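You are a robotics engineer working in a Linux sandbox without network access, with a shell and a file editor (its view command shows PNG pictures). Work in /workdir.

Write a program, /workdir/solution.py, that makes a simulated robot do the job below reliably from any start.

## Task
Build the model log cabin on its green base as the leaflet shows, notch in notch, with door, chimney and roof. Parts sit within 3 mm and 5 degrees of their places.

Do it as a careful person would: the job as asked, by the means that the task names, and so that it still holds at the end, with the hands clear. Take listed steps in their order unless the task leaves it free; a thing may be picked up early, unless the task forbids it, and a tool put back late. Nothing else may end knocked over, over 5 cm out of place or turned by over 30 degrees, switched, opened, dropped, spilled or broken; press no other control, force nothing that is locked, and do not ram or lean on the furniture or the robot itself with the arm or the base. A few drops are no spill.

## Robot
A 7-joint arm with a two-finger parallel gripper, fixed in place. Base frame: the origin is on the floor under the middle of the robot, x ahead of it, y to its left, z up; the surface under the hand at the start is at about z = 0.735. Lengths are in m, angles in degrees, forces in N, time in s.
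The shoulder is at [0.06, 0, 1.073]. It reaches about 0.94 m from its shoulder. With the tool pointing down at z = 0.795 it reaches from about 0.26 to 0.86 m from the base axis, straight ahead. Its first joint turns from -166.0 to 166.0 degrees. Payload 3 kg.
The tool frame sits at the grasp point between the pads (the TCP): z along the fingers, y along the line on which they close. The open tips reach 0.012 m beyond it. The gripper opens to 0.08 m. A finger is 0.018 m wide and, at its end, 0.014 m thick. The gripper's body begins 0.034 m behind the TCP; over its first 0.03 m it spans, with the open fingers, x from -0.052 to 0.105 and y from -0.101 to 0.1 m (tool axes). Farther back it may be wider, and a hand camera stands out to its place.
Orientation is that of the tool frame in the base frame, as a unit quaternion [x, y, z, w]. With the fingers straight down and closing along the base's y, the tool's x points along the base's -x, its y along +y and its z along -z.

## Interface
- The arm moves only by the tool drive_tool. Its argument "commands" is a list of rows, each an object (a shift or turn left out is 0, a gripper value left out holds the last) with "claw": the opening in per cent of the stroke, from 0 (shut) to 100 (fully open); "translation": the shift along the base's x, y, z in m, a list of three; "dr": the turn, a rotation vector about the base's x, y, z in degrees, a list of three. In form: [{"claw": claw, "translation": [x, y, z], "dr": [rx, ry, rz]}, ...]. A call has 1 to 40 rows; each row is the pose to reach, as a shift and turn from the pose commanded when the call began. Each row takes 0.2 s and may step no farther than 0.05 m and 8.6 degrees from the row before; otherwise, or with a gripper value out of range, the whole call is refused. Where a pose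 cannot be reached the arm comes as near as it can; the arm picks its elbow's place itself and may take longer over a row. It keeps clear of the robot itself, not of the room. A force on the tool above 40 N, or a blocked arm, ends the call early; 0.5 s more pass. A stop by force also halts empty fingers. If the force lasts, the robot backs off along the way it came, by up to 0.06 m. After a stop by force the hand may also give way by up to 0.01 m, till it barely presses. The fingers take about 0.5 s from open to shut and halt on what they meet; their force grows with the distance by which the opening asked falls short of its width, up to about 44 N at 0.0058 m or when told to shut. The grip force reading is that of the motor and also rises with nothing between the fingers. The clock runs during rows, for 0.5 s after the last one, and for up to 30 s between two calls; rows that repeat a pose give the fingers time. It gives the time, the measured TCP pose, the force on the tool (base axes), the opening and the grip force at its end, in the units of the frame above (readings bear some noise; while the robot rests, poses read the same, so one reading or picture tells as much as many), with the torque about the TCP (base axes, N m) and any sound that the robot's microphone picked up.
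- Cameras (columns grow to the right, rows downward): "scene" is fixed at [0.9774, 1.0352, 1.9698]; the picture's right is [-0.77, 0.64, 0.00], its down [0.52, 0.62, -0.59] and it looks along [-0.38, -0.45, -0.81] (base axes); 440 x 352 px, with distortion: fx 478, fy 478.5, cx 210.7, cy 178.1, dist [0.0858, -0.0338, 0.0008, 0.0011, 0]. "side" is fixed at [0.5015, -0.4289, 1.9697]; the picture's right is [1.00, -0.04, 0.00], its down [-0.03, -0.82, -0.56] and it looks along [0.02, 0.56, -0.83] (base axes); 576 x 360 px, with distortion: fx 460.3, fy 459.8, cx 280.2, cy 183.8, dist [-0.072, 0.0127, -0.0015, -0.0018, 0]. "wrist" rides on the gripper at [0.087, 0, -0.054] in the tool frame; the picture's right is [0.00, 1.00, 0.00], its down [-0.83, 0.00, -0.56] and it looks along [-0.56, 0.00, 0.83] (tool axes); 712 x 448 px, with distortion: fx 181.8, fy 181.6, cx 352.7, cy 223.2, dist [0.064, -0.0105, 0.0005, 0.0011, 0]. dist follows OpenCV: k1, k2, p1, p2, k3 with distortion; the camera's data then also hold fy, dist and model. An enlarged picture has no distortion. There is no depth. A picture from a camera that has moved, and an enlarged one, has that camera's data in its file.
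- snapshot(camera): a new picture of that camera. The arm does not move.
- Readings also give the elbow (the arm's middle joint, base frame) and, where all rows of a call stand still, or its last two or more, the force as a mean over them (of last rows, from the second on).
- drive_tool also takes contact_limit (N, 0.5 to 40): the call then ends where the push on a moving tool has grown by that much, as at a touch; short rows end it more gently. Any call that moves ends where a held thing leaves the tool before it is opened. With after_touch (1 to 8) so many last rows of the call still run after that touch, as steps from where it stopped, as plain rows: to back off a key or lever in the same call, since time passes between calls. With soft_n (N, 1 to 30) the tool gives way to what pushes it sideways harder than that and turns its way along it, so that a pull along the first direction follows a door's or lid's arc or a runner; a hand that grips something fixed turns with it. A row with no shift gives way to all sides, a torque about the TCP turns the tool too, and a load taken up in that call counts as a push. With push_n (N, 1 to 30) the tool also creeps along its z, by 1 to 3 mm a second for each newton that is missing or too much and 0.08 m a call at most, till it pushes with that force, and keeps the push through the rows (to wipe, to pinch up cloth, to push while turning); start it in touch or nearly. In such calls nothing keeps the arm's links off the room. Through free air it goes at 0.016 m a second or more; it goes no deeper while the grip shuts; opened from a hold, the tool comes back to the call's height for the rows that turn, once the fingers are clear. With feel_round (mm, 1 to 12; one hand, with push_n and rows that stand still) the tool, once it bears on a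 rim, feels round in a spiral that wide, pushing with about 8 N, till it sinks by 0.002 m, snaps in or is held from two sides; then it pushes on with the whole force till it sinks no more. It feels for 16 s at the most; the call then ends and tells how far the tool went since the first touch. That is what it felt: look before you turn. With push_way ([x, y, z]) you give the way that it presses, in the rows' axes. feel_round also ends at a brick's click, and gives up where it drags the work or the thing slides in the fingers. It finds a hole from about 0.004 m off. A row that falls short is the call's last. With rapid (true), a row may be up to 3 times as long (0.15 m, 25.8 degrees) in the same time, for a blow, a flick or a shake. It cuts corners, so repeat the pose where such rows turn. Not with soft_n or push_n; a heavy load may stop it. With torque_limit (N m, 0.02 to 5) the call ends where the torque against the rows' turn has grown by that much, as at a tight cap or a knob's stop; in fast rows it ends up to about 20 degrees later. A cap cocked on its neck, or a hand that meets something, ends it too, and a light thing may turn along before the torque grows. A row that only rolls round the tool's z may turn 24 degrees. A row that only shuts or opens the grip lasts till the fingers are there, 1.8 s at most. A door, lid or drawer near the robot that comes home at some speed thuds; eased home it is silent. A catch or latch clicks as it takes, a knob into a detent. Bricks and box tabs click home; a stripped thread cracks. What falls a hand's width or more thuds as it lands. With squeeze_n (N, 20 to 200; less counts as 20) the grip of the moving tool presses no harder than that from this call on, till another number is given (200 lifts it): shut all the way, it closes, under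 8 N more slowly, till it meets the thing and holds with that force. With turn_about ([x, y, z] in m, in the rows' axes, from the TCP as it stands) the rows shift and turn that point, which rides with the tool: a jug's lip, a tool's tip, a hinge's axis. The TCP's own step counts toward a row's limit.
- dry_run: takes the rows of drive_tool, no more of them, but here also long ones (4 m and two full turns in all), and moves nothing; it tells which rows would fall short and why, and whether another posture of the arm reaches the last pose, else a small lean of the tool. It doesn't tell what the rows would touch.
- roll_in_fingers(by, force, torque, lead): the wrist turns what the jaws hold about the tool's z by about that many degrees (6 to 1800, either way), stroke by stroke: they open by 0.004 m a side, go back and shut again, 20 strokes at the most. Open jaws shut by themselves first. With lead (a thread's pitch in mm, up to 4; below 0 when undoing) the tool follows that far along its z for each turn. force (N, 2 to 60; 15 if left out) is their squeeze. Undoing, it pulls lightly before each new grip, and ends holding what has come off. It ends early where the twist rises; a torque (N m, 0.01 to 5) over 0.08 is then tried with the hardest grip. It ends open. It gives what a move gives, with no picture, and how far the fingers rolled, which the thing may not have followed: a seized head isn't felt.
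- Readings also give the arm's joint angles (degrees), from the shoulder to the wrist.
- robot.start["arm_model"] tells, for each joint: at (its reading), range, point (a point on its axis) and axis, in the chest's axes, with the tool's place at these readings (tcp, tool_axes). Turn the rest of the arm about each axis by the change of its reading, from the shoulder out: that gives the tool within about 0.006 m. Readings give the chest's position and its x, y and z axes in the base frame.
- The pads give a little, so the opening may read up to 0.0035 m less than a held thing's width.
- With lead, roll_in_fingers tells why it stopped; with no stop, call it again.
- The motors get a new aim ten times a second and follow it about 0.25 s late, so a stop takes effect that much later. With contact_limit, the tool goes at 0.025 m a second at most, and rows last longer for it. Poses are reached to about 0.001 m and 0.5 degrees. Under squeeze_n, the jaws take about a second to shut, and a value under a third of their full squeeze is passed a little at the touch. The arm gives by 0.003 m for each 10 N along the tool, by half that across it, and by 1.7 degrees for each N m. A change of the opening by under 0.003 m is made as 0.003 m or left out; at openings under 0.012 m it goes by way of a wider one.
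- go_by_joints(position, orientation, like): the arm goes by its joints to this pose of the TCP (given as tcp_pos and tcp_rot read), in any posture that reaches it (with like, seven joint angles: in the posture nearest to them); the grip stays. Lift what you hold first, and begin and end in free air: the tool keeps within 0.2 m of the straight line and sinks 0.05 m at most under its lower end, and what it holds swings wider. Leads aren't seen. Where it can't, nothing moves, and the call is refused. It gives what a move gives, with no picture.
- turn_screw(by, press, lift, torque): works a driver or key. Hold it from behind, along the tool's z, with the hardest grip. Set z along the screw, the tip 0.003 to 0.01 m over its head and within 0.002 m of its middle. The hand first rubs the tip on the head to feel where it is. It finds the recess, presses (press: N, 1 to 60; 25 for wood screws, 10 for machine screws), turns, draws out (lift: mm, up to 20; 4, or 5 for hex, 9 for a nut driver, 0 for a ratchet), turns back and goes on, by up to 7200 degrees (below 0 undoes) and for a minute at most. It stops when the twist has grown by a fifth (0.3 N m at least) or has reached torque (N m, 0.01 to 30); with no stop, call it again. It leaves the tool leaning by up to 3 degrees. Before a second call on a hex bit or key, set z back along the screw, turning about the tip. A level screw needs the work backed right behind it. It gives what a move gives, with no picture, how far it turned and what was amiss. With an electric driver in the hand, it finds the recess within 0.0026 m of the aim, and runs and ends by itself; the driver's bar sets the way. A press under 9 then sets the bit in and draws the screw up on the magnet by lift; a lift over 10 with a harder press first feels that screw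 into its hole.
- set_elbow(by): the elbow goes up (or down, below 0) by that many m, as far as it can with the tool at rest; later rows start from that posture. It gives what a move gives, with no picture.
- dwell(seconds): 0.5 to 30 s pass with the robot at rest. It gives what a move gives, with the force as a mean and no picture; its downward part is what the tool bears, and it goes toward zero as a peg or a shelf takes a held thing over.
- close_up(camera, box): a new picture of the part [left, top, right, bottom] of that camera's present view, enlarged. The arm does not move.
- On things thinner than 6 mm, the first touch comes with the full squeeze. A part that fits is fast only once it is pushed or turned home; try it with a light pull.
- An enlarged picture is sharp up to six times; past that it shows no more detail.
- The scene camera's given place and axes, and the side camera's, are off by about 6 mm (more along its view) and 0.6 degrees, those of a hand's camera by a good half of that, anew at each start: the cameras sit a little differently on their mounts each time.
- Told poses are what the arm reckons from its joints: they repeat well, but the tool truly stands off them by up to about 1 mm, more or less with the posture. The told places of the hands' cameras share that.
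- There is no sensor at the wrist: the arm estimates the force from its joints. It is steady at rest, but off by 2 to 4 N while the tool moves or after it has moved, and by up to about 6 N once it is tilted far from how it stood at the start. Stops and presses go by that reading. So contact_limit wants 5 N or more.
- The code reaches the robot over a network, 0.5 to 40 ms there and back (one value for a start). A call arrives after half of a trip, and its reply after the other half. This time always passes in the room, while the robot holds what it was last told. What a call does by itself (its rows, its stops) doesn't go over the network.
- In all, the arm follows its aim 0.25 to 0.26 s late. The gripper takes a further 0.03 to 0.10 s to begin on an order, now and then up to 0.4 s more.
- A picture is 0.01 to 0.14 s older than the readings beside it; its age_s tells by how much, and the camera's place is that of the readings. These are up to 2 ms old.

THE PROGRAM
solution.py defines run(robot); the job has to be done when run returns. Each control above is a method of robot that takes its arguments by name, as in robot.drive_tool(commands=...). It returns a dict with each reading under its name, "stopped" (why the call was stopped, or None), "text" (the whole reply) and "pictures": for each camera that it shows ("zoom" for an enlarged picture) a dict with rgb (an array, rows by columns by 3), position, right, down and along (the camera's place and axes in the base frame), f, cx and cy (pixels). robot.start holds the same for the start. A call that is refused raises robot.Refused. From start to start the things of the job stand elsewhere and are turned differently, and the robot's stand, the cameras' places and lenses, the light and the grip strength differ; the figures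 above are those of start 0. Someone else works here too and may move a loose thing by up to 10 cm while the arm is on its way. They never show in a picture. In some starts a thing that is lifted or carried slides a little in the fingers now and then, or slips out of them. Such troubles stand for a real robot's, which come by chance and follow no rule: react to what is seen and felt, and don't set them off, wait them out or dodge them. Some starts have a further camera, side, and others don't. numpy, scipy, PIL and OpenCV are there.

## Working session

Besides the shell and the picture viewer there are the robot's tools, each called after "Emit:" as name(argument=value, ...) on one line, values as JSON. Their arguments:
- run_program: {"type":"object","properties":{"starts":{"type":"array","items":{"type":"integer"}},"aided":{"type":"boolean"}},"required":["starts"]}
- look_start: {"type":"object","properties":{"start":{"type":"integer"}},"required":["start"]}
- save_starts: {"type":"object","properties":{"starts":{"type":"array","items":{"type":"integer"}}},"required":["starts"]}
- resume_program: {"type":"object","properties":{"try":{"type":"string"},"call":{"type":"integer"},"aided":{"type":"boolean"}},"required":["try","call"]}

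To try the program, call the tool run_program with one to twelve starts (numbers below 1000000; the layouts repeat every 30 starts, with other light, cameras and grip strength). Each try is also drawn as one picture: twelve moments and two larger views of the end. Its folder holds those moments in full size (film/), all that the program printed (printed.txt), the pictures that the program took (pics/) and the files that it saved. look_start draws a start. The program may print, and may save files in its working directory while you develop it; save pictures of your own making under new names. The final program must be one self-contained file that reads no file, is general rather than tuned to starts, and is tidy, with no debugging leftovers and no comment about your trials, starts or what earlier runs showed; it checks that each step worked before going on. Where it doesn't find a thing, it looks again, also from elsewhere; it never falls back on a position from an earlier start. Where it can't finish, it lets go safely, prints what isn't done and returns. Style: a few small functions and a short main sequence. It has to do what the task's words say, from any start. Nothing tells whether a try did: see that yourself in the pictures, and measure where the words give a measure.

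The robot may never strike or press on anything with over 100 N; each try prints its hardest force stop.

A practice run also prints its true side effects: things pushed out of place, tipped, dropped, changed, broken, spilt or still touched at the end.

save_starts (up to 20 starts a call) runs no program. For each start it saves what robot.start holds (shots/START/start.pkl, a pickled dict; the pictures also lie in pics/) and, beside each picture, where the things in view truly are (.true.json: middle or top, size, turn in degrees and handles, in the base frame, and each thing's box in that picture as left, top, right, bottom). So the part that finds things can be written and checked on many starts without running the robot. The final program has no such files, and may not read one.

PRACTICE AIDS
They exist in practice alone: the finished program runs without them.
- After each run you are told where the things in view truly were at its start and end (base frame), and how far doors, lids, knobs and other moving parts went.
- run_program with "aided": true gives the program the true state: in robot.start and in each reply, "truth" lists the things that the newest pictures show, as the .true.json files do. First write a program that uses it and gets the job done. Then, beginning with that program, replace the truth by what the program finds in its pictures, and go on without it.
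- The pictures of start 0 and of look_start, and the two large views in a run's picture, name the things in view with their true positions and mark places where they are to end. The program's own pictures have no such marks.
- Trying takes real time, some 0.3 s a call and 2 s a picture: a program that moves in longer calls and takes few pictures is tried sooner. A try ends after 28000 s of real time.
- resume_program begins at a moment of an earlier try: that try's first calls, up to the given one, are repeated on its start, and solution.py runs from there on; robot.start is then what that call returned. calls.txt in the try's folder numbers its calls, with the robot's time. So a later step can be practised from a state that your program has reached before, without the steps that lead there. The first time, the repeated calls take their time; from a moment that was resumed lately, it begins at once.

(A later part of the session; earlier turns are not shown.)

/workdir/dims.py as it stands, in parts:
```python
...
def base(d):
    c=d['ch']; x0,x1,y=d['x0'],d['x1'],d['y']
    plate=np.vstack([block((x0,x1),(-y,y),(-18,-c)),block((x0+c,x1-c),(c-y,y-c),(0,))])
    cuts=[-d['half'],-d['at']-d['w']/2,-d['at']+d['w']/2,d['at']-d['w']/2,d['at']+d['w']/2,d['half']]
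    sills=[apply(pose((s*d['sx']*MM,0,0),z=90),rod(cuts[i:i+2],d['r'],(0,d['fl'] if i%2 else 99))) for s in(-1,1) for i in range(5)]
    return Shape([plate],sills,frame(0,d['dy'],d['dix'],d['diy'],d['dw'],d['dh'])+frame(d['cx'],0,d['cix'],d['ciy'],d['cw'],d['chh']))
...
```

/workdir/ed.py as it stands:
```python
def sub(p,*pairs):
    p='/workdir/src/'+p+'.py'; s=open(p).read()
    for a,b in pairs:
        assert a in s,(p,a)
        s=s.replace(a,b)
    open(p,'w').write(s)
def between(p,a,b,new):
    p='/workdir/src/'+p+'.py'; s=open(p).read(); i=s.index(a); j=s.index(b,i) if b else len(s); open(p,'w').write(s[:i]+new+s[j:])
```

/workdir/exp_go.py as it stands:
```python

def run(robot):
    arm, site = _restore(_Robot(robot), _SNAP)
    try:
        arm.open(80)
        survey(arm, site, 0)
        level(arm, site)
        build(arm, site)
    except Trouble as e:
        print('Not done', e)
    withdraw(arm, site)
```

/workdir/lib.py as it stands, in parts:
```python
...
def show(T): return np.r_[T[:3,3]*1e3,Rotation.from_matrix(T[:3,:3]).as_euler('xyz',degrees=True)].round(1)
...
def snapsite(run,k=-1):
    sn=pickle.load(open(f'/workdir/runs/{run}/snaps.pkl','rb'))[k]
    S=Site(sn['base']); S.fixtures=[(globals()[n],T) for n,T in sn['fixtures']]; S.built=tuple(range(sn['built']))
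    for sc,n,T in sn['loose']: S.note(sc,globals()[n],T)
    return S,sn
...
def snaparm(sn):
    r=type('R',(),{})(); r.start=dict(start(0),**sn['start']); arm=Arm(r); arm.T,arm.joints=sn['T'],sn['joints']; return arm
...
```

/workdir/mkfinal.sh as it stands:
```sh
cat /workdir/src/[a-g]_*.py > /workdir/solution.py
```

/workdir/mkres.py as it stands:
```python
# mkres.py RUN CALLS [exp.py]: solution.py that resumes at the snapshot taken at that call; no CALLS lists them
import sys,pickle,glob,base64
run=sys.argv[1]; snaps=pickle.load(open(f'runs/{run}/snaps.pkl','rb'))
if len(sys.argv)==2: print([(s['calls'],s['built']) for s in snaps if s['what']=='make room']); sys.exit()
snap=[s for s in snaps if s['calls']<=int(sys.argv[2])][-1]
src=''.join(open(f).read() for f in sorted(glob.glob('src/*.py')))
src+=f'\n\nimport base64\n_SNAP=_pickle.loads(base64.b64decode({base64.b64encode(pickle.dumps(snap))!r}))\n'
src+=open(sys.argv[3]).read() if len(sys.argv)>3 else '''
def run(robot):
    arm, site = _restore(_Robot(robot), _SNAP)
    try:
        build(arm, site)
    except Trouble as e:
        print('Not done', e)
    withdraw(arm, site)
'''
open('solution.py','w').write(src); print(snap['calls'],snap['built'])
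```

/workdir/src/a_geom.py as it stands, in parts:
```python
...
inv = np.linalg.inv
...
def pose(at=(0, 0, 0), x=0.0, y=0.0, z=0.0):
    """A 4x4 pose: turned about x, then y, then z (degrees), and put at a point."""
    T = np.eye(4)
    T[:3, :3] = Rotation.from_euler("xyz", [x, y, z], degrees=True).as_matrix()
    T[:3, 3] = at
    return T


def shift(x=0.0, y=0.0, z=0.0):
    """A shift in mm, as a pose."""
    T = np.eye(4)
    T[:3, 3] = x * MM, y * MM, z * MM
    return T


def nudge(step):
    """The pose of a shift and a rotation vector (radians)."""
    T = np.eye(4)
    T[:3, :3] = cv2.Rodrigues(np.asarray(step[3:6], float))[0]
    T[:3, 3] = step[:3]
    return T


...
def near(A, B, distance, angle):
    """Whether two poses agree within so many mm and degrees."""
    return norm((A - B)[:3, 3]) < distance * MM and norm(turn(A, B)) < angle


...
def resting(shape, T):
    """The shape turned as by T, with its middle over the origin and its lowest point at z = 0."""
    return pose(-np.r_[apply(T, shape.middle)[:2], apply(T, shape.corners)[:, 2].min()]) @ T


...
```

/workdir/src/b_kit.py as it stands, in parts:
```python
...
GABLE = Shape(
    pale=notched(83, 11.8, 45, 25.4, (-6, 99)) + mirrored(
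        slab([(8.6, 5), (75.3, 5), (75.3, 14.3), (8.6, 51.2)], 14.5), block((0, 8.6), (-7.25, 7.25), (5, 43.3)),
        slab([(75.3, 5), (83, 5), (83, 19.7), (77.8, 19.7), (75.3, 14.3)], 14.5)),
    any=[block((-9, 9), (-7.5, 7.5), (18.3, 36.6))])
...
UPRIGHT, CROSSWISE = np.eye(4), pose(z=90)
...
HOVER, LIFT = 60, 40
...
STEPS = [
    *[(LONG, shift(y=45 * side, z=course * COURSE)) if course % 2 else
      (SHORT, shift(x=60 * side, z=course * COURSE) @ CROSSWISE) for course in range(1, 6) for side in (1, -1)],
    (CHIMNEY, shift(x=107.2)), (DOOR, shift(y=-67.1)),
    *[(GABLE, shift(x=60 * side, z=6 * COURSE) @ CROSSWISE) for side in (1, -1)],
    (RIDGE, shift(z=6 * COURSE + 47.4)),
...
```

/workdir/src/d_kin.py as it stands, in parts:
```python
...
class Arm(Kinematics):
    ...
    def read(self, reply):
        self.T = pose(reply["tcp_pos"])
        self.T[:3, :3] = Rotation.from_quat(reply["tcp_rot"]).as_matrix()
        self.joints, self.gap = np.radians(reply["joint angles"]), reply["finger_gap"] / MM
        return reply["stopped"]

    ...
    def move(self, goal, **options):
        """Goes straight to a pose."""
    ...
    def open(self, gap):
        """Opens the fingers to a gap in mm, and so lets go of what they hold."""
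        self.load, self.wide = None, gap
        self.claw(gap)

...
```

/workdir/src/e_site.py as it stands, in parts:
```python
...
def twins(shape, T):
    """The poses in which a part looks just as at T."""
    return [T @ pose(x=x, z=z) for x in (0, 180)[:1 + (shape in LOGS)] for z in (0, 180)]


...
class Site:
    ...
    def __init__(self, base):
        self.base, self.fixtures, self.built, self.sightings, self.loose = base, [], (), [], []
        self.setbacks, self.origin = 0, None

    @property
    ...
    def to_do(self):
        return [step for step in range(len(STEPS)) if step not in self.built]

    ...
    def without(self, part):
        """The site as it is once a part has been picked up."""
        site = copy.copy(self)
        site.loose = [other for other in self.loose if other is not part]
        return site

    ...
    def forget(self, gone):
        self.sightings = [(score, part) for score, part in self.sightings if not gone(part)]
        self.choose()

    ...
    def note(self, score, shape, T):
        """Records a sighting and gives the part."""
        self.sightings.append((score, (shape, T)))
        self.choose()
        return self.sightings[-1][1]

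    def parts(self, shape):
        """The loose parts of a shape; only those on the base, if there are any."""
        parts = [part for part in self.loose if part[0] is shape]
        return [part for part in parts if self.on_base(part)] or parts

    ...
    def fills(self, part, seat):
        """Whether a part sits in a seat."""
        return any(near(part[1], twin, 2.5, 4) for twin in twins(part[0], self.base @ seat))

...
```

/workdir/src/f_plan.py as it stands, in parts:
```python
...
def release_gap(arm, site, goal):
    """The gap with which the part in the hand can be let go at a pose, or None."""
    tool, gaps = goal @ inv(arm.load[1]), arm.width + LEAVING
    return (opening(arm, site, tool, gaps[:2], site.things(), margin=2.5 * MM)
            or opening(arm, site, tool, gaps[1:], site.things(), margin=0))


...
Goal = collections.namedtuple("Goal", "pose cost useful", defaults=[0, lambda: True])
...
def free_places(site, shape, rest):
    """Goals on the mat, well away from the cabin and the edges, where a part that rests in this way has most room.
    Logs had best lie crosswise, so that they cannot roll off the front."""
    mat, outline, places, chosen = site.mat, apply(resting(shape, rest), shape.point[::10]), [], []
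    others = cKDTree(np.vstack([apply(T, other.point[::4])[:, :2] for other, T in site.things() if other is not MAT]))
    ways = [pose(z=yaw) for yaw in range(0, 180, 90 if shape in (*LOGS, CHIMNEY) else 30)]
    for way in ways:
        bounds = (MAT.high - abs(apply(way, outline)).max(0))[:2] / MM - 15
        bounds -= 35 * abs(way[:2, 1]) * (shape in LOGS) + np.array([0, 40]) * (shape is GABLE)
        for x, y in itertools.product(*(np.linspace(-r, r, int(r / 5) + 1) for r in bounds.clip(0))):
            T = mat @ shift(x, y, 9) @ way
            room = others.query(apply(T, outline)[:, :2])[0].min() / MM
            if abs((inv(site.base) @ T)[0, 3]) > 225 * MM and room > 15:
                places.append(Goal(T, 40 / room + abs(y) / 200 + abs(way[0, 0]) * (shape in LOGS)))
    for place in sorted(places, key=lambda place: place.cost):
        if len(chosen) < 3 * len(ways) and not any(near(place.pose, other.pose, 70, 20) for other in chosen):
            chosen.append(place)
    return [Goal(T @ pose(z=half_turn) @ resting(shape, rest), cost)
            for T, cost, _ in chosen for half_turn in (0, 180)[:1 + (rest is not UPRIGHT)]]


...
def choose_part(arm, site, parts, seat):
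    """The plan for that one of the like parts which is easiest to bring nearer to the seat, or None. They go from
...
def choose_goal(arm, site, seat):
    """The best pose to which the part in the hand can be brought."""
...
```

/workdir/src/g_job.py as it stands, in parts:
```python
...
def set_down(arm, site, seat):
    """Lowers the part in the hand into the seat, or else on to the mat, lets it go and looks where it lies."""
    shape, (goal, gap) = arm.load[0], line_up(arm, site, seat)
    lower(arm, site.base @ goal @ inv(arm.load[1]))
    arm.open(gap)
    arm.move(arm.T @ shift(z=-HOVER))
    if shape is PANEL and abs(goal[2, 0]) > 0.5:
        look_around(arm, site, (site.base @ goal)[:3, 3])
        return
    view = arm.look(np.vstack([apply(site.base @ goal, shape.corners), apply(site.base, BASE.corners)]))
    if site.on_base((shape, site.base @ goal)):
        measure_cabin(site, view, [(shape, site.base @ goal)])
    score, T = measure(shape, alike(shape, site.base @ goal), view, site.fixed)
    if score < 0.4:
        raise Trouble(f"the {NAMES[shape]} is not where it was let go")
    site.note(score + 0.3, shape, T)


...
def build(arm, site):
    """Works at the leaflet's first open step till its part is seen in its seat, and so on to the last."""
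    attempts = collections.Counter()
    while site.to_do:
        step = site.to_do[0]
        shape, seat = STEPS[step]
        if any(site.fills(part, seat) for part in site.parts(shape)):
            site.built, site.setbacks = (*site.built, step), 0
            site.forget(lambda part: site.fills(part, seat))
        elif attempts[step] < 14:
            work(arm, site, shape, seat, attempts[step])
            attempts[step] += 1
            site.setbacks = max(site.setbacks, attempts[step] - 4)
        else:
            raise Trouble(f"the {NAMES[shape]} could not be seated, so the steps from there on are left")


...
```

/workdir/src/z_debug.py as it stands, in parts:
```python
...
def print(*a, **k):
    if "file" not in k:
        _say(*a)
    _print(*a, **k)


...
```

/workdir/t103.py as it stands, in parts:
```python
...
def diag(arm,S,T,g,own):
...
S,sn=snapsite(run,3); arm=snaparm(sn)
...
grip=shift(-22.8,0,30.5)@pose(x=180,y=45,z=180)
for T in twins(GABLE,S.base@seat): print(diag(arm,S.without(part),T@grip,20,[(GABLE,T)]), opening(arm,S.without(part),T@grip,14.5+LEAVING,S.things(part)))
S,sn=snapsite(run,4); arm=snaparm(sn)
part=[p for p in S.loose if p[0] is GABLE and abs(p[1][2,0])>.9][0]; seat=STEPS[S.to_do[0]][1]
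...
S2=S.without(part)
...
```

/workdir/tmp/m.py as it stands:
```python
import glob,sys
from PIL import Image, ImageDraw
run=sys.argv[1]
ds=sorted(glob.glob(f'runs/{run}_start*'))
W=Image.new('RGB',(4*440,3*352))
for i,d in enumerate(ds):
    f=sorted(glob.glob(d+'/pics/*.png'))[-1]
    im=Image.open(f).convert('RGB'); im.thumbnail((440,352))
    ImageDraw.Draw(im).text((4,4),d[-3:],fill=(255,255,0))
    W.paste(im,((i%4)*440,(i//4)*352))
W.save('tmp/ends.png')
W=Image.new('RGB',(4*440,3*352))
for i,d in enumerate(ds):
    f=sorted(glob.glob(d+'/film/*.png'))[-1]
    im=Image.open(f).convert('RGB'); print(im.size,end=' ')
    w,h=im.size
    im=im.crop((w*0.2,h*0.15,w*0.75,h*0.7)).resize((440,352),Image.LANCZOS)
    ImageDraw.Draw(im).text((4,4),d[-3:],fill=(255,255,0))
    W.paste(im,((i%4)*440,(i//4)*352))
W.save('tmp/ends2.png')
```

```bash
cd /workdir && python - <<'E'
s=open('t103.py').read()
s=s[:s.index("S,sn=snapsite(run,4)")]+'''
T=twins(GABLE,S.base@seat)[0]; S2=S.without(part); rng=np.random.default_rng(0); arm.width=14.5
for _ in range(12):
    g=grip@nudge(rng.normal(0,[.0005]*3+[.008]*3)); arm.load=GABLE,inv(g)
    r=release_gap(arm,S2,T); print(r, '' if r else diag(arm,S2,T@g,19.5,[]))
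'''
open('t104.py','w').write(s)
E
python t104.py | cut -c1-280
```

```text
[[], 'floor ok', 'strain', np.float64(1.13), ([21.0, 32.0, 12.0, 134.0, -10.0, -29.0, -5.0], True, True), ([18.0, 21.0, 13.0, 144.0, -15.0, -28.0, -1.0], True, True), ([19.0, 25.0, 14.0, 136.0, -12.0, -25.0, -3.0], True, True)] 24.5
[[], 'floor ok', 'strain', np.float64(inf), None, None, None] None
24.5 
24.5 
24.5 
None [[], 'floor ok', 'strain', np.float64(1.13), None, None, None]
24.5 
24.5 
None [[], 'floor ok', 'strain', np.float64(1.14), None, None, None]
24.5 
24.5 
None [[], 'floor ok', 'strain', np.float64(1.14), None, None, None]
24.5 
24.5 
```

```bash
cd /workdir && cat > tmp/e.py <<'E'
from ed import *
sub('e_site',("        self.setbacks, self.origin = 0, None\n","        self.setbacks, self.origin, self.parked = 0, None, []\n"))
sub('f_plan',('''    Logs had best lie crosswise, so that they cannot roll off the front."""
''','''    Logs had best lie crosswise, so that they cannot roll off the front. No pose is used twice within a step."""
'''),('''    return [Goal(T @ pose(z=half_turn) @ resting(shape, rest), cost)
            for T, cost, _ in chosen for half_turn in (0, 180)[:1 + (rest is not UPRIGHT)]]
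''','''    goals = [Goal(T @ pose(z=half_turn) @ resting(shape, rest), cost)
             for T, cost, _ in chosen for half_turn in (0, 180)[:1 + (rest is not UPRIGHT)]]
    return [goal for goal in goals if not any(near(goal.pose, T, 20, 10) for T in site.parked)]
'''))
sub('g_job',('''    arm.open(gap)
    arm.move(arm.T @ shift(z=-HOVER))
''','''    arm.open(gap)
    site.parked += twins(shape, site.base @ goal)
    arm.move(arm.T @ shift(z=-HOVER))
'''),("            site.built, site.setbacks = (*site.built, step), 0\n","            site.built, site.setbacks, site.parked = (*site.built, step), 0, []\n"))
E
python tmp/e.py; cat > t105.py <<'E'
from lib import *
run='069_start244'
S,sn=snapsite(run,4); arm=snaparm(sn); seat=STEPS[S.to_do[0]][1]
for n in range(5):
    t=time.time()
    part=S.parts(GABLE)[0]; plan=choose_part(arm,S,[part],seat)
    S.forget(lambda p:p is part); arm.load,arm.width=(GABLE,inv(plan.grip)),plan.width
    g=choose_goal(arm,S,seat); arm.load=None; S.parked+=twins(GABLE,g); part=S.note(1,GABLE,g)
    print(show(plan.grip),show(inv(S.base)@g),round(time.time()-t),flush=True)
    if S.fills(part,seat): break
    S.forget(lambda p:p is part); S.note(1,GABLE,shift(0,1.5,0)@g)
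E
timeout 560 python t105.py
```

```text
[-54.    0.   23.3  -0.   90.    0. ] [-213.7  -58.1   65.1   50.7   90.  -159.5] 26
[-54.    0.   23.3  -0.   90.    0. ] [-212.7  -38.4   65.1   -9.3   90.  -159.5] 26
[ -1.    0.   34.9 180.   15.  180. ] [-60.    0.   73.8   0.    0.   90. ] 0
```

```bash
cd /workdir && sh mkfinal.sh && python -c "import solution" && rm -rf old/src_070 && cp -r src old/src_070
```

```text
(no output)
```

Emit:
run_program(starts=[255,256,257,258,259,260,261,262,263,264,265,266])

```text
start 255: the program ran to its end; ended at 820 s after 525 calls; force stops 0; side effects: none; picture: runs/070_start255/film.png
truly, at the start (base frame, m): model cabin base middle [0.505, 0.383, 0.759], turned -45.0 degrees; long toy log middle [0.214, 0.433, 0.756], turned -45.0 degrees; long toy log middle [0.25, 0.469, 0.756], turned -45.0 degrees; short toy log middle [0.554, 0.094, 0.756], turned -45.0 degrees; short toy log middle [0.605, 0.098, 0.756], turned 137.0 degrees; long toy log middle [0.285, 0.504, 0.756], turned -45.0 degrees; long toy log middle [0.32, 0.54, 0.756], turned -45.0 degrees; short toy log middle [0.624, 0.165, 0.756], turned -45.0 degrees; short toy log middle [0.66, 0.2, 0.756], turned -45.0 degrees; long toy log middle [0.412, 0.644, 0.754], turned -137.0 degrees; long toy log middle [0.316, 0.772, 0.752], turned 99.0 degrees; toy gable middle [0.695, 0.235, 0.775], turned -45.0 degrees; toy roof panel middle [0.151, 0.681, 0.752], turned -44.0 degrees; toy gable middle [0.73, 0.271, 0.775], turned -45.0 degrees; toy roof panel middle [0.771, 0.01, 0.752], turned 48.0 degrees; toy ridge pole middle [0.349, 0.27, 0.752], turned -38.0 degrees
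truly, at the end (base frame, m): model cabin base middle [0.505, 0.383, 0.759], turned -45.0 degrees; long toy log middle [0.464, 0.361, 0.799], turned -45.0 degrees; long toy log middle [0.528, 0.424, 0.799], turned -45.0 degrees; short toy log middle [0.453, 0.435, 0.811], turned -135.0 degrees; short toy log middle [0.538, 0.35, 0.811], turned 45.0 degrees; long toy log middle [0.463, 0.361, 0.774], turned -45.0 degrees; long toy log middle [0.527, 0.425, 0.823], turned -45.0 degrees; short toy log middle [0.453, 0.435, 0.786], turned -135.0 degrees; short toy log middle [0.538, 0.35, 0.786], turned -135.0 degrees; long toy log middle [0.527, 0.425, 0.774], turned -45.0 degrees; long toy log middle [0.464, 0.361, 0.823], turned 135.0 degrees; toy gable middle [0.538, 0.35, 0.855], turned -135.0 degrees; toy roof panel middle [0.462, 0.359, 0.872], turned -45.0 degrees; toy gable middle [0.453, 0.435, 0.855], turned 45.0 degrees; toy roof panel middle [0.529, 0.426, 0.872], turned 135.0 degrees; toy ridge pole middle [0.496, 0.392, 0.883], turned 135.0 degrees
Trying again: the long log is not where it was
Trying again: the gable slipped out of the fingers

start 256: the program ran to its end; ended at 815 s after 513 calls; force stops 0; side effects: none; picture: runs/070_start256/film.png
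truly, at the start (base frame, m): model cabin base middle [0.678, -0.087, 0.759], turned -90.0 degrees; long toy log middle [0.452, 0.214, 0.747], turned 82.0 degrees; long toy log middle [0.558, 0.155, 0.756], turned -90.0 degrees; short toy log middle [0.505, -0.367, 0.756], turned -94.0 degrees; short toy log middle [0.558, -0.325, 0.756], turned -90.0 degrees; long toy log middle [0.608, 0.155, 0.756], turned -90.0 degrees; long toy log middle [0.658, 0.155, 0.756], turned -90.0 degrees; short toy log middle [0.608, -0.325, 0.756], turned -90.0 degrees; short toy log middle [0.658, -0.325, 0.756], turned -90.0 degrees; long toy log middle [0.708, 0.155, 0.756], turned -90.0 degrees; long toy log middle [0.758, 0.155, 0.756], turned -90.0 degrees; toy gable middle [0.708, -0.325, 0.775], turned -90.0 degrees; toy roof panel middle [0.573, 0.362, 0.754], turned 179.0 degrees; toy gable middle [0.758, -0.325, 0.775], turned -90.0 degrees; toy roof panel middle [0.606, -0.517, 0.756], turned -164.0 degrees; toy ridge pole middle [0.457, -0.038, 0.743], turned 83.0 degrees
truly, at the end (base frame, m): model cabin base middle [0.678, -0.086, 0.759], turned -90.0 degrees; long toy log middle [0.633, -0.072, 0.799], turned 90.0 degrees; long toy log middle [0.633, -0.073, 0.774], turned -90.0 degrees; short toy log middle [0.678, -0.012, 0.811], turned 180.0 degrees; short toy log middle [0.678, -0.012, 0.786], turned -180.0 degrees; long toy log middle [0.723, -0.073, 0.774], turned -90.0 degrees; long toy log middle [0.723, -0.072, 0.799], turned -90.0 degrees; short toy log middle [0.679, -0.132, 0.811], turned -180.0 degrees; short toy log middle [0.678, -0.132, 0.786], turned 180.0 degrees; long toy log middle [0.724, -0.072, 0.823], turned -90.0 degrees; long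 toy log middle [0.634, -0.072, 0.823], turned 90.0 degrees; toy gable middle [0.678, -0.132, 0.855], turned 180.0 degrees; toy roof panel middle [0.631, -0.072, 0.872], turned -90.0 degrees; toy gable middle [0.678, -0.012, 0.855], turned 180.0 degrees; toy roof panel middle [0.726, -0.072, 0.872], turned -90.0 degrees; toy ridge pole middle [0.678, -0.072, 0.883], turned -90.0 degrees
Trying again: the ridge pole does not stay put
Trying again: the ridge pole does not stay put
Trying again: the ridge pole slipped out of the fingers

start 257: the program ran to its end; ended at 774 s after 472 calls; force stops 0; side effects: none; picture: runs/070_start257/film.png
truly, at the start (base frame, m): model cabin base middle [0.528, 0.013, 0.759], turned -90.0 degrees; long toy log middle [0.358, 0.255, 0.756], turned -90.0 degrees; long toy log middle [0.408, 0.255, 0.756], turned -90.0 degrees; short toy log middle [0.358, -0.225, 0.756], turned -90.0 degrees; short toy log middle [0.408, -0.225, 0.756], turned -90.0 degrees; long toy log middle [0.458, 0.255, 0.756], turned -90.0 degrees; long toy log middle [0.508, 0.255, 0.756], turned -90.0 degrees; short toy log middle [0.458, -0.225, 0.756], turned -90.0 degrees; short toy log middle [0.507, -0.207, 0.756], turned 99.0 degrees; long toy log middle [0.558, 0.255, 0.756], turned -90.0 degrees; long toy log middle [0.608, 0.255, 0.756], turned -90.0 degrees; toy gable middle [0.558, -0.225, 0.775], turned -90.0 degrees; toy roof panel middle [0.394, 0.465, 0.753], turned -1.0 degrees; toy gable middle [0.608, -0.225, 0.775], turned -90.0 degrees; toy roof panel middle [0.435, -0.377, 0.756], turned 0.0 degrees; toy ridge pole middle [0.368, 0.015, 0.752], turned -90.0 degrees
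truly, at the end (base frame, m): model cabin base middle [0.528, 0.014, 0.759], turned -90.0 degrees; long toy log middle [0.573, 0.026, 0.774], turned -90.0 degrees; long toy log middle [0.574, 0.027, 0.799], turned -90.0 degrees; short toy log middle [0.529, 0.087, 0.811], turned 180.0 degrees; short toy log middle [0.529, 0.087, 0.786], turned 179.0 degrees; long toy log middle [0.484, 0.027, 0.774], turned -90.0 degrees; long toy log middle [0.483, 0.028, 0.799], turned -90.0 degrees; short toy log middle [0.529, -0.033, 0.811], turned 180.0 degrees; short toy log middle [0.528, -0.033, 0.786], turned 0.0 degrees; long toy log middle [0.574, 0.028, 0.823], turned -90.0 degrees; long toy log middle [0.484, 0.028, 0.823], turned -90.0 degrees; toy gable middle [0.528, -0.033, 0.855], turned 180.0 degrees; toy roof panel middle [0.481, 0.027, 0.872], turned -90.0 degrees; toy gable middle [0.528, 0.087, 0.855], turned 180.0 degrees; toy roof panel middle [0.576, 0.027, 0.872], turned 90.0 degrees; toy ridge pole middle [0.528, 0.027, 0.883], turned -90.0 degrees
Trying again: the ridge pole does not stay put

start 258: the program ran to its end; ended at 712 s after 461 calls; force stops 0; side effects: none; picture: runs/070_start258/film.png
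truly, at the start (base frame, m): model cabin base middle [0.472, 0.415, 0.759], turned -45.0 degrees; long toy log middle [0.181, 0.468, 0.756], turned -45.0 degrees; long toy log middle [0.217, 0.503, 0.756], turned -45.0 degrees; short toy log middle [0.518, 0.126, 0.756], turned -45.0 degrees; short toy log middle [0.554, 0.161, 0.756], turned -45.0 degrees; long toy log middle [0.253, 0.538, 0.756], turned -45.0 degrees; long toy log middle [0.288, 0.573, 0.756], turned -45.0 degrees; short toy log middle [0.59, 0.196, 0.756], turned -45.0 degrees; short toy log middle [0.625, 0.231, 0.756], turned -45.0 degrees; long toy log middle [0.324, 0.608, 0.756], turned -45.0 degrees; long toy log middle [0.362, 0.747, 0.752], turned -163.0 degrees; toy gable middle [0.661, 0.266, 0.775], turned -45.0 degrees; toy roof panel middle [0.092, 0.632, 0.756], turned -157.0 degrees; toy gable middle [0.696, 0.301, 0.775], turned -45.0 degrees; toy roof panel middle [0.701, 0.048, 0.752], turned -52.0 degrees; toy ridge pole middle [0.357, 0.304, 0.752], turned -45.0 degrees
truly, at the end (base frame, m): model cabin base middle [0.472, 0.415, 0.759], turned -45.0 degrees; long toy log middle [0.431, 0.394, 0.799], turned -46.0 degrees; long toy log middle [0.43, 0.394, 0.774], turned -45.0 degrees; short toy log middle [0.421, 0.468, 0.811], turned -135.0 degrees; short toy log middle [0.421, 0.468, 0.786], turned -135.0 degrees; long toy log middle [0.495, 0.457, 0.799], turned -45.0 degrees; long toy log middle [0.495, 0.457, 0.823], turned -46.0 degrees; short toy log middle [0.505, 0.382, 0.811], turned -135.0 degrees; short toy log middle [0.505, 0.382, 0.786], turned -135.0 degrees; long toy log middle [0.431, 0.394, 0.823], turned -45.0 degrees; long toy log middle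 [0.494, 0.457, 0.774], turned -45.0 degrees; toy gable middle [0.506, 0.382, 0.855], turned -135.0 degrees; toy roof panel middle [0.43, 0.392, 0.872], turned 134.0 degrees; toy gable middle [0.422, 0.468, 0.855], turned -136.0 degrees; toy roof panel middle [0.497, 0.458, 0.872], turned -46.0 degrees; toy ridge pole middle [0.463, 0.425, 0.883], turned -46.0 degrees

start 259: the program ran to its end; ended at 653 s after 421 calls; force stops 0; side effects: none; picture: runs/070_start259/film.png
truly, at the start (base frame, m): model cabin base middle [0.47, 0.348, 0.759], turned -45.0 degrees; long toy log middle [0.05, 0.455, 0.747], turned 132.0 degrees; long toy log middle [0.214, 0.433, 0.756], turned -45.0 degrees; short toy log middle [0.518, 0.059, 0.756], turned -45.0 degrees; short toy log middle [0.554, 0.094, 0.756], turned -45.0 degrees; long toy log middle [0.25, 0.469, 0.756], turned -45.0 degrees; long toy log middle [0.285, 0.504, 0.756], turned -45.0 degrees; short toy log middle [0.589, 0.129, 0.756], turned -45.0 degrees; short toy log middle [0.624, 0.165, 0.756], turned -45.0 degrees; long toy log middle [0.324, 0.559, 0.756], turned 139.0 degrees; long toy log middle [0.408, 0.659, 0.751], turned 55.0 degrees; toy gable middle [0.66, 0.2, 0.775], turned -45.0 degrees; toy roof panel middle [0.079, 0.611, 0.752], turned -50.0 degrees; toy gable middle [0.695, 0.235, 0.775], turned -45.0 degrees; toy roof panel middle [0.677, -0.075, 0.752], turned -63.0 degrees; toy ridge pole middle [0.287, 0.257, 0.752], turned -15.0 degrees
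truly, at the end (base frame, m): model cabin base middle [0.47, 0.348, 0.759], turned -45.0 degrees; long toy log middle [0.429, 0.326, 0.823], turned 135.0 degrees; long toy log middle [0.491, 0.389, 0.799], turned -45.0 degrees; short toy log middle [0.418, 0.4, 0.811], turned -135.0 degrees; short toy log middle [0.503, 0.315, 0.811], turned -135.0 degrees; long toy log middle [0.429, 0.325, 0.774], turned -45.0 degrees; long toy log middle [0.429, 0.325, 0.799], turned -45.0 degrees; short toy log middle [0.418, 0.399, 0.786], turned -135.0 degrees; short toy log middle [0.503, 0.315, 0.786], turned -135.0 degrees; long toy log middle [0.492, 0.389, 0.823], turned 135.0 degrees; long toy log middle [0.492, 0.389, 0.774], turned 135.0 degrees; toy gable middle [0.503, 0.314, 0.855], turned -135.0 degrees; toy roof panel middle [0.494, 0.391, 0.872], turned -45.0 degrees; toy gable middle [0.418, 0.399, 0.855], turned -135.0 degrees; toy roof panel middle [0.428, 0.323, 0.872], turned 135.0 degrees; toy ridge pole middle [0.461, 0.357, 0.883], turned -45.0 degrees

start 260: the program ran to its end; ended at 1602 s after 638 calls; force stops 0; side effects: none; picture: runs/070_start260/film.png
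truly, at the start (base frame, m): model cabin base middle [0.541, 0.418, 0.759], turned -45.0 degrees; long toy log middle [0.176, 0.466, 0.747], turned 127.0 degrees; long toy log middle [0.285, 0.504, 0.756], turned -45.0 degrees; short toy log middle [0.589, 0.13, 0.756], turned -45.0 degrees; short toy log middle [0.624, 0.165, 0.756], turned -45.0 degrees; long toy log middle [0.32, 0.54, 0.756], turned -45.0 degrees; long toy log middle [0.356, 0.575, 0.756], turned -45.0 degrees; short toy log middle [0.66, 0.2, 0.756], turned -45.0 degrees; short toy log middle [0.695, 0.236, 0.756], turned -45.0 degrees; long toy log middle [0.391, 0.61, 0.756], turned -45.0 degrees; long toy log middle [0.426, 0.646, 0.756], turned -45.0 degrees; toy gable middle [0.73, 0.271, 0.775], turned -45.0 degrees; toy roof panel middle [0.104, 0.655, 0.752], turned 139.0 degrees; toy gable middle [0.766, 0.306, 0.775], turned -45.0 degrees; toy roof panel middle [0.761, 0.02, 0.752], turned -16.0 degrees; toy ridge pole middle [0.39, 0.332, 0.752], turned -49.0 degrees
truly, at the end (base frame, m): model cabin base middle [0.54, 0.418, 0.759], turned -45.0 degrees; long toy log middle [0.563, 0.46, 0.823], turned 135.0 degrees; long toy log middle [0.5, 0.396, 0.774], turned -45.0 degrees; short toy log middle [0.488, 0.47, 0.811], turned -135.0 degrees; short toy log middle [0.573, 0.385, 0.811], turned -135.0 degrees; long toy log middle [0.563, 0.46, 0.774], turned -45.0 degrees; long toy log middle [0.563, 0.46, 0.799], turned -45.0 degrees; short toy log middle [0.489, 0.47, 0.787], turned -135.0 degrees; short toy log middle [0.574, 0.386, 0.787], turned -135.0 degrees; long toy log middle [0.499, 0.396, 0.799], turned -45.0 degrees; long toy log middle [0.499, 0.396, 0.823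], turned -45.0 degrees; toy gable middle [0.7, 0.24, 0.754], turned -45.0 degrees; toy roof panel middle [0.104, 0.655, 0.752], turned 139.0 degrees; toy gable middle [0.735, 0.275, 0.763], turned -45.0 degrees; toy roof panel middle [0.761, 0.02, 0.752], turned -16.0 degrees; toy ridge pole middle [0.24, 0.629, 0.752], turned -135.0 degrees
Trying again: the gable is not where it was
Trying again: no gable can be gripped
Trying again: no gable can be gripped
Trying again: no gable can be gripped
Trying again: no gable can be gripped
Trying again: no gable can be gripped
Trying again: no gable can be gripped
Trying again: no gable can be gripped
Trying again: no gable can be gripped
Trying again: no gable can be gripped
Trying again: the gable is not where it was
Trying again: no gable can be gripped
Trying again: no gable can be gripped
Trying again: no gable can be gripped
Not done: the gable could not be seated, so the steps from there on are left

start 261: the program ran to its end; ended at 671 s after 421 calls; force stops 0; side effects: none; picture: runs/070_start261/film.png
truly, at the start (base frame, m): model cabin base middle [0.541, 0.348, 0.759], turned -45.0 degrees; long toy log middle [0.275, 0.281, 0.747], turned 134.0 degrees; long toy log middle [0.285, 0.434, 0.756], turned -45.0 degrees; short toy log middle [0.589, 0.059, 0.756], turned -45.0 degrees; short toy log middle [0.624, 0.094, 0.756], turned -45.0 degrees; long toy log middle [0.32, 0.469, 0.756], turned -45.0 degrees; long toy log middle [0.356, 0.504, 0.756], turned -45.0 degrees; short toy log middle [0.66, 0.13, 0.756], turned -45.0 degrees; short toy log middle [0.695, 0.165, 0.756], turned -45.0 degrees; long toy log middle [0.391, 0.54, 0.756], turned -45.0 degrees; long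 toy log middle [0.392, 0.674, 0.747], turned -44.0 degrees; toy gable middle [0.73, 0.2, 0.775], turned -45.0 degrees; toy roof panel middle [0.187, 0.613, 0.752], turned 139.0 degrees; toy gable middle [0.766, 0.236, 0.775], turned -45.0 degrees; toy roof panel middle [0.735, -0.066, 0.753], turned -99.0 degrees; toy ridge pole middle [0.426, 0.236, 0.752], turned -45.0 degrees
truly, at the end (base frame, m): model cabin base middle [0.541, 0.348, 0.759], turned -45.0 degrees; long toy log middle [0.563, 0.39, 0.799], turned 135.0 degrees; long toy log middle [0.499, 0.325, 0.774], turned -45.0 degrees; short toy log middle [0.489, 0.4, 0.811], turned -135.0 degrees; short toy log middle [0.489, 0.4, 0.786], turned -135.0 degrees; long toy log middle [0.563, 0.39, 0.774], turned -45.0 degrees; long toy log middle [0.499, 0.326, 0.799], turned -45.0 degrees; short toy log middle [0.573, 0.315, 0.811], turned -135.0 degrees; short toy log middle [0.574, 0.315, 0.786], turned -135.0 degrees; long toy log middle [0.562, 0.39, 0.823], turned -45.0 degrees; long toy log middle [0.498, 0.326, 0.823], turned -45.0 degrees; toy gable middle [0.574, 0.315, 0.855], turned -135.0 degrees; toy roof panel middle [0.564, 0.392, 0.872], turned 135.0 degrees; toy gable middle [0.488, 0.401, 0.855], turned -135.0 degrees; toy roof panel middle [0.497, 0.325, 0.872], turned -45.0 degrees; toy ridge pole middle [0.531, 0.358, 0.883], turned -45.0 degrees

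start 262: the program ran to its end; ended at 834 s after 507 calls; force stops 0; side effects: none; picture: runs/070_start262/film.png
truly, at the start (base frame, m): model cabin base middle [0.435, 0.383, 0.759], turned -45.0 degrees; long toy log middle [0.12, 0.429, 0.756], turned -54.0 degrees; long toy log middle [0.179, 0.469, 0.756], turned -45.0 degrees; short toy log middle [0.483, 0.094, 0.756], turned -45.0 degrees; short toy log middle [0.518, 0.129, 0.756], turned -45.0 degrees; long toy log middle [0.214, 0.504, 0.756], turned -45.0 degrees; long toy log middle [0.25, 0.54, 0.756], turned -45.0 degrees; short toy log middle [0.554, 0.165, 0.756], turned -45.0 degrees; short toy log middle [0.589, 0.2, 0.756], turned -45.0 degrees; long toy log middle [0.285, 0.575, 0.756], turned -45.0 degrees; long toy log middle [0.337, 0.77, 0.747], turned -26.0 degrees; toy gable middle [0.624, 0.235, 0.775], turned -45.0 degrees; toy roof panel middle [0.075, 0.633, 0.752], turned -53.0 degrees; toy gable middle [0.66, 0.271, 0.775], turned -45.0 degrees; toy roof panel middle [0.67, 0.005, 0.756], turned 30.0 degrees; toy ridge pole middle [0.288, 0.294, 0.752], turned 121.0 degrees
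truly, at the end (base frame, m): model cabin base middle [0.435, 0.383, 0.759], turned -45.0 degrees; long toy log middle [0.457, 0.424, 0.774], turned -45.0 degrees; long toy log middle [0.457, 0.424, 0.799], turned -45.0 degrees; short toy log middle [0.468, 0.35, 0.811], turned -135.0 degrees; short toy log middle [0.383, 0.435, 0.786], turned -135.0 degrees; long toy log middle [0.393, 0.36, 0.774], turned -45.0 degrees; long toy log middle [0.393, 0.361, 0.799], turned -45.0 degrees; short toy log middle [0.383, 0.435, 0.811], turned -135.0 degrees; short toy log middle [0.468, 0.351, 0.786], turned -135.0 degrees; long toy log middle [0.457, 0.424, 0.823], turned -45.0 degrees; long toy log middle [0.393, 0.36, 0.823], turned 135.0 degrees; toy gable middle [0.467, 0.35, 0.855], turned -135.0 degrees; toy roof panel middle [0.458, 0.426, 0.872], turned -45.0 degrees; toy gable middle [0.382, 0.435, 0.855], turned -135.0 degrees; toy roof panel middle [0.391, 0.359, 0.872], turned 135.0 degrees; toy ridge pole middle [0.425, 0.393, 0.883], turned 135.0 degrees
Trying again: the fingers missed the short log
Trying again: the short log slipped out of the fingers

start 263: the program ran to its end; ended at 656 s after 431 calls; force stops 0; side effects: none; picture: runs/070_start263/film.png
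truly, at the start (base frame, m): model cabin base middle [0.47, 0.418, 0.759], turned -45.0 degrees; long toy log middle [0.179, 0.469, 0.756], turned -45.0 degrees; long toy log middle [0.214, 0.504, 0.756], turned -45.0 degrees; short toy log middle [0.518, 0.13, 0.756], turned -45.0 degrees; short toy log middle [0.554, 0.165, 0.756], turned -45.0 degrees; long toy log middle [0.25, 0.54, 0.756], turned -45.0 degrees; long toy log middle [0.285, 0.575, 0.756], turned -45.0 degrees; short toy log middle [0.589, 0.2, 0.756], turned -45.0 degrees; short toy log middle [0.624, 0.236, 0.756], turned -45.0 degrees; long toy log middle [0.32, 0.61, 0.756], turned -45.0 degrees; long toy log middle [0.371, 0.688, 0.747], turned 133.0 degrees; toy gable middle [0.66, 0.271, 0.775], turned -45.0 degrees; toy roof panel middle [0.083, 0.627, 0.756], turned 27.0 degrees; toy gable middle [0.695, 0.306, 0.775], turned -45.0 degrees; toy roof panel middle [0.745, 0.071, 0.752], turned -49.0 degrees; toy ridge pole middle [0.286, 0.289, 0.743], turned -37.0 degrees
truly, at the end (base frame, m): model cabin base middle [0.47, 0.418, 0.759], turned -45.0 degrees; long toy log middle [0.492, 0.46, 0.799], turned -45.0 degrees; long toy log middle [0.428, 0.396, 0.774], turned -45.0 degrees; short toy log middle [0.418, 0.471, 0.811], turned -135.0 degrees; short toy log middle [0.418, 0.471, 0.786], turned -135.0 degrees; long toy log middle [0.492, 0.46, 0.774], turned -45.0 degrees; long toy log middle [0.428, 0.396, 0.799], turned -45.0 degrees; short toy log middle [0.503, 0.386, 0.811], turned -135.0 degrees; short toy log middle [0.502, 0.386, 0.786], turned -135.0 degrees; long toy log middle [0.492, 0.46, 0.823], turned -45.0 degrees; long toy log middle [0.428, 0.397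, 0.823], turned 135.0 degrees; toy gable middle [0.502, 0.386, 0.855], turned -135.0 degrees; toy roof panel middle [0.427, 0.394, 0.872], turned -45.0 degrees; toy gable middle [0.418, 0.471, 0.855], turned -135.0 degrees; toy roof panel middle [0.494, 0.461, 0.872], turned -45.0 degrees; toy ridge pole middle [0.46, 0.429, 0.883], turned -45.0 degrees

start 264: the program ran to its end; ended at 723 s after 467 calls; force stops 0; side effects: none; picture: runs/070_start264/film.png
truly, at the start (base frame, m): model cabin base middle [0.528, 0.013, 0.759], turned -90.0 degrees; long toy log middle [0.358, 0.255, 0.756], turned -90.0 degrees; long toy log middle [0.408, 0.255, 0.756], turned -90.0 degrees; short toy log middle [0.358, -0.225, 0.756], turned -90.0 degrees; short toy log middle [0.408, -0.225, 0.756], turned -90.0 degrees; long toy log middle [0.458, 0.255, 0.756], turned -90.0 degrees; long toy log middle [0.508, 0.255, 0.756], turned -90.0 degrees; short toy log middle [0.458, -0.225, 0.756], turned -90.0 degrees; short toy log middle [0.508, -0.225, 0.756], turned -90.0 degrees; long toy log middle [0.558, 0.255, 0.756], turned -90.0 degrees; long toy log middle [0.661, 0.418, 0.752], turned -123.0 degrees; toy gable middle [0.558, -0.225, 0.775], turned -90.0 degrees; toy roof panel middle [0.429, 0.439, 0.756], turned -41.0 degrees; toy gable middle [0.608, -0.225, 0.775], turned -90.0 degrees; toy roof panel middle [0.353, -0.4, 0.753], turned -135.0 degrees; toy ridge pole middle [0.342, 0.045, 0.752], turned -96.0 degrees
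truly, at the end (base frame, m): model cabin base middle [0.528, 0.014, 0.759], turned -90.0 degrees; long toy log middle [0.483, 0.027, 0.799], turned -90.0 degrees; long toy log middle [0.483, 0.027, 0.774], turned -90.0 degrees; short toy log middle [0.528, 0.088, 0.811], turned -180.0 degrees; short toy log middle [0.528, 0.087, 0.786], turned 180.0 degrees; long toy log middle [0.573, 0.027, 0.774], turned -90.0 degrees; long toy log middle [0.573, 0.027, 0.823], turned -90.0 degrees; short toy log middle [0.528, -0.033, 0.811], turned -180.0 degrees; short toy log middle [0.528, -0.033, 0.786], turned -180.0 degrees; long toy log middle [0.483, 0.027, 0.823], turned -90.0 degrees; long toy log middle [0.573, 0.027, 0.799], turned -90.0 degrees; toy gable middle [0.528, -0.033, 0.855], turned -180.0 degrees; toy roof panel middle [0.575, 0.027, 0.872], turned -90.0 degrees; toy gable middle [0.527, 0.086, 0.855], turned -180.0 degrees; toy roof panel middle [0.48, 0.028, 0.872], turned -90.0 degrees; toy ridge pole middle [0.527, 0.027, 0.883], turned -90.0 degrees
Trying again: the ridge pole does not stay put
Trying again: the roof panel slipped out of the fingers

start 265: the program ran to its end; ended at 719 s after 454 calls; force stops 0; side effects: none; picture: runs/070_start265/film.png
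truly, at the start (base frame, m): model cabin base middle [0.364, 0.454, 0.759], turned -45.0 degrees; long toy log middle [0.171, 0.328, 0.747], turned -36.0 degrees; long toy log middle [0.108, 0.54, 0.756], turned -45.0 degrees; short toy log middle [0.459, 0.105, 0.756], turned 145.0 degrees; short toy log middle [0.448, 0.2, 0.756], turned -45.0 degrees; long toy log middle [0.144, 0.575, 0.756], turned -45.0 degrees; long toy log middle [0.179, 0.61, 0.756], turned -45.0 degrees; short toy log middle [0.483, 0.235, 0.756], turned -45.0 degrees; short toy log middle [0.518, 0.271, 0.756], turned -45.0 degrees; long toy log middle [0.214, 0.646, 0.756], turned -45.0 degrees; long toy log middle [0.276, 0.771, 0.752], turned -141.0 degrees; toy gable middle [0.554, 0.306, 0.775], turned -45.0 degrees; toy roof panel middle [-0.016, 0.731, 0.752], turned -161.0 degrees; toy gable middle [0.589, 0.342, 0.775], turned -45.0 degrees; toy roof panel middle [0.599, 0.093, 0.752], turned -29.0 degrees; toy ridge pole middle [0.25, 0.342, 0.752], turned -45.0 degrees
truly, at the end (base frame, m): model cabin base middle [0.364, 0.454, 0.759], turned -45.0 degrees; long toy log middle [0.385, 0.495, 0.823], turned -45.0 degrees; long toy log middle [0.386, 0.495, 0.799], turned -45.0 degrees; short toy log middle [0.311, 0.505, 0.811], turned 45.0 degrees; short toy log middle [0.312, 0.506, 0.786], turned -135.0 degrees; long toy log middle [0.322, 0.431, 0.774], turned -45.0 degrees; long toy log middle [0.323, 0.431, 0.799], turned -45.0 degrees; short toy log middle [0.396, 0.421, 0.811], turned -135.0 degrees; short toy log middle [0.397, 0.421, 0.786], turned -135.0 degrees; long toy log middle [0.386, 0.495, 0.774], turned -45.0 degrees; long toy log middle [0.322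, 0.431, 0.823], turned 135.0 degrees; toy gable middle [0.396, 0.421, 0.855], turned -135.0 degrees; toy roof panel middle [0.387, 0.496, 0.872], turned 135.0 degrees; toy gable middle [0.311, 0.505, 0.855], turned -135.0 degrees; toy roof panel middle [0.32, 0.429, 0.872], turned -45.0 degrees; toy ridge pole middle [0.353, 0.462, 0.883], turned -45.0 degrees
Trying again: the long log is not where it was

start 266: the program ran to its end; ended at 919 s after 572 calls; force stops 0; side effects: none; picture: runs/070_start266/film.png
truly, at the start (base frame, m): model cabin base middle [0.505, 0.312, 0.759], turned -45.0 degrees; long toy log middle [0.226, 0.329, 0.756], turned 153.0 degrees; long toy log middle [0.25, 0.398, 0.756], turned -45.0 degrees; short toy log middle [0.554, 0.023, 0.756], turned -45.0 degrees; short toy log middle [0.589, 0.059, 0.756], turned -45.0 degrees; long toy log middle [0.285, 0.434, 0.756], turned -45.0 degrees; long toy log middle [0.32, 0.469, 0.756], turned -45.0 degrees; short toy log middle [0.668, 0.057, 0.756], turned -38.0 degrees; short toy log middle [0.66, 0.13, 0.756], turned -45.0 degrees; long toy log middle [0.356, 0.504, 0.756], turned -45.0 degrees; long toy log middle [0.355, 0.733, 0.747], turned -38.0 degrees; toy gable middle [0.794, 0.098, 0.775], turned -134.0 degrees; toy roof panel middle [0.118, 0.603, 0.752], turned -93.0 degrees; toy gable middle [0.73, 0.2, 0.775], turned -45.0 degrees; toy roof panel middle [0.71, -0.114, 0.752], turned 55.0 degrees; toy ridge pole middle [0.391, 0.2, 0.752], turned -45.0 degrees
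truly, at the end (base frame, m): model cabin base middle [0.505, 0.312, 0.759], turned -45.0 degrees; long toy log middle [0.528, 0.355, 0.799], turned 135.0 degrees; long toy log middle [0.464, 0.29, 0.774], turned -45.0 degrees; short toy log middle [0.538, 0.28, 0.811], turned -135.0 degrees; short toy log middle [0.454, 0.365, 0.786], turned -135.0 degrees; long toy log middle [0.528, 0.354, 0.774], turned -45.0 degrees; long toy log middle [0.465, 0.29, 0.823], turned 135.0 degrees; short toy log middle [0.538, 0.279, 0.786], turned 45.0 degrees; short toy log middle [0.454, 0.364, 0.811], turned -135.0 degrees; long toy log middle [0.464, 0.29, 0.799], turned -45.0 degrees; long toy log middle [0.528, 0.354, 0.823], turned -45.0 degrees; toy gable middle [0.539, 0.279, 0.855], turned -135.0 degrees; toy roof panel middle [0.53, 0.356, 0.872], turned -45.0 degrees; toy gable middle [0.454, 0.365, 0.855], turned 45.0 degrees; toy roof panel middle [0.463, 0.288, 0.872], turned 135.0 degrees; toy ridge pole middle [0.497, 0.321, 0.883], turned -45.0 degrees
Trying again: the fingers missed the short log
Trying again: there is no place for the long log
Trying again: there is no place for the long log
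```

```bash
cd /workdir && cmp solution.py runs/070_start260/solution.py && echo same && python tmp/m.py 070
```

```text
same
(640, 400) (640, 400) (640, 400) (640, 400) (640, 400) (640, 400) (640, 400) (640, 400) (640, 400) (640, 400) (640, 400) (640, 400) 
```

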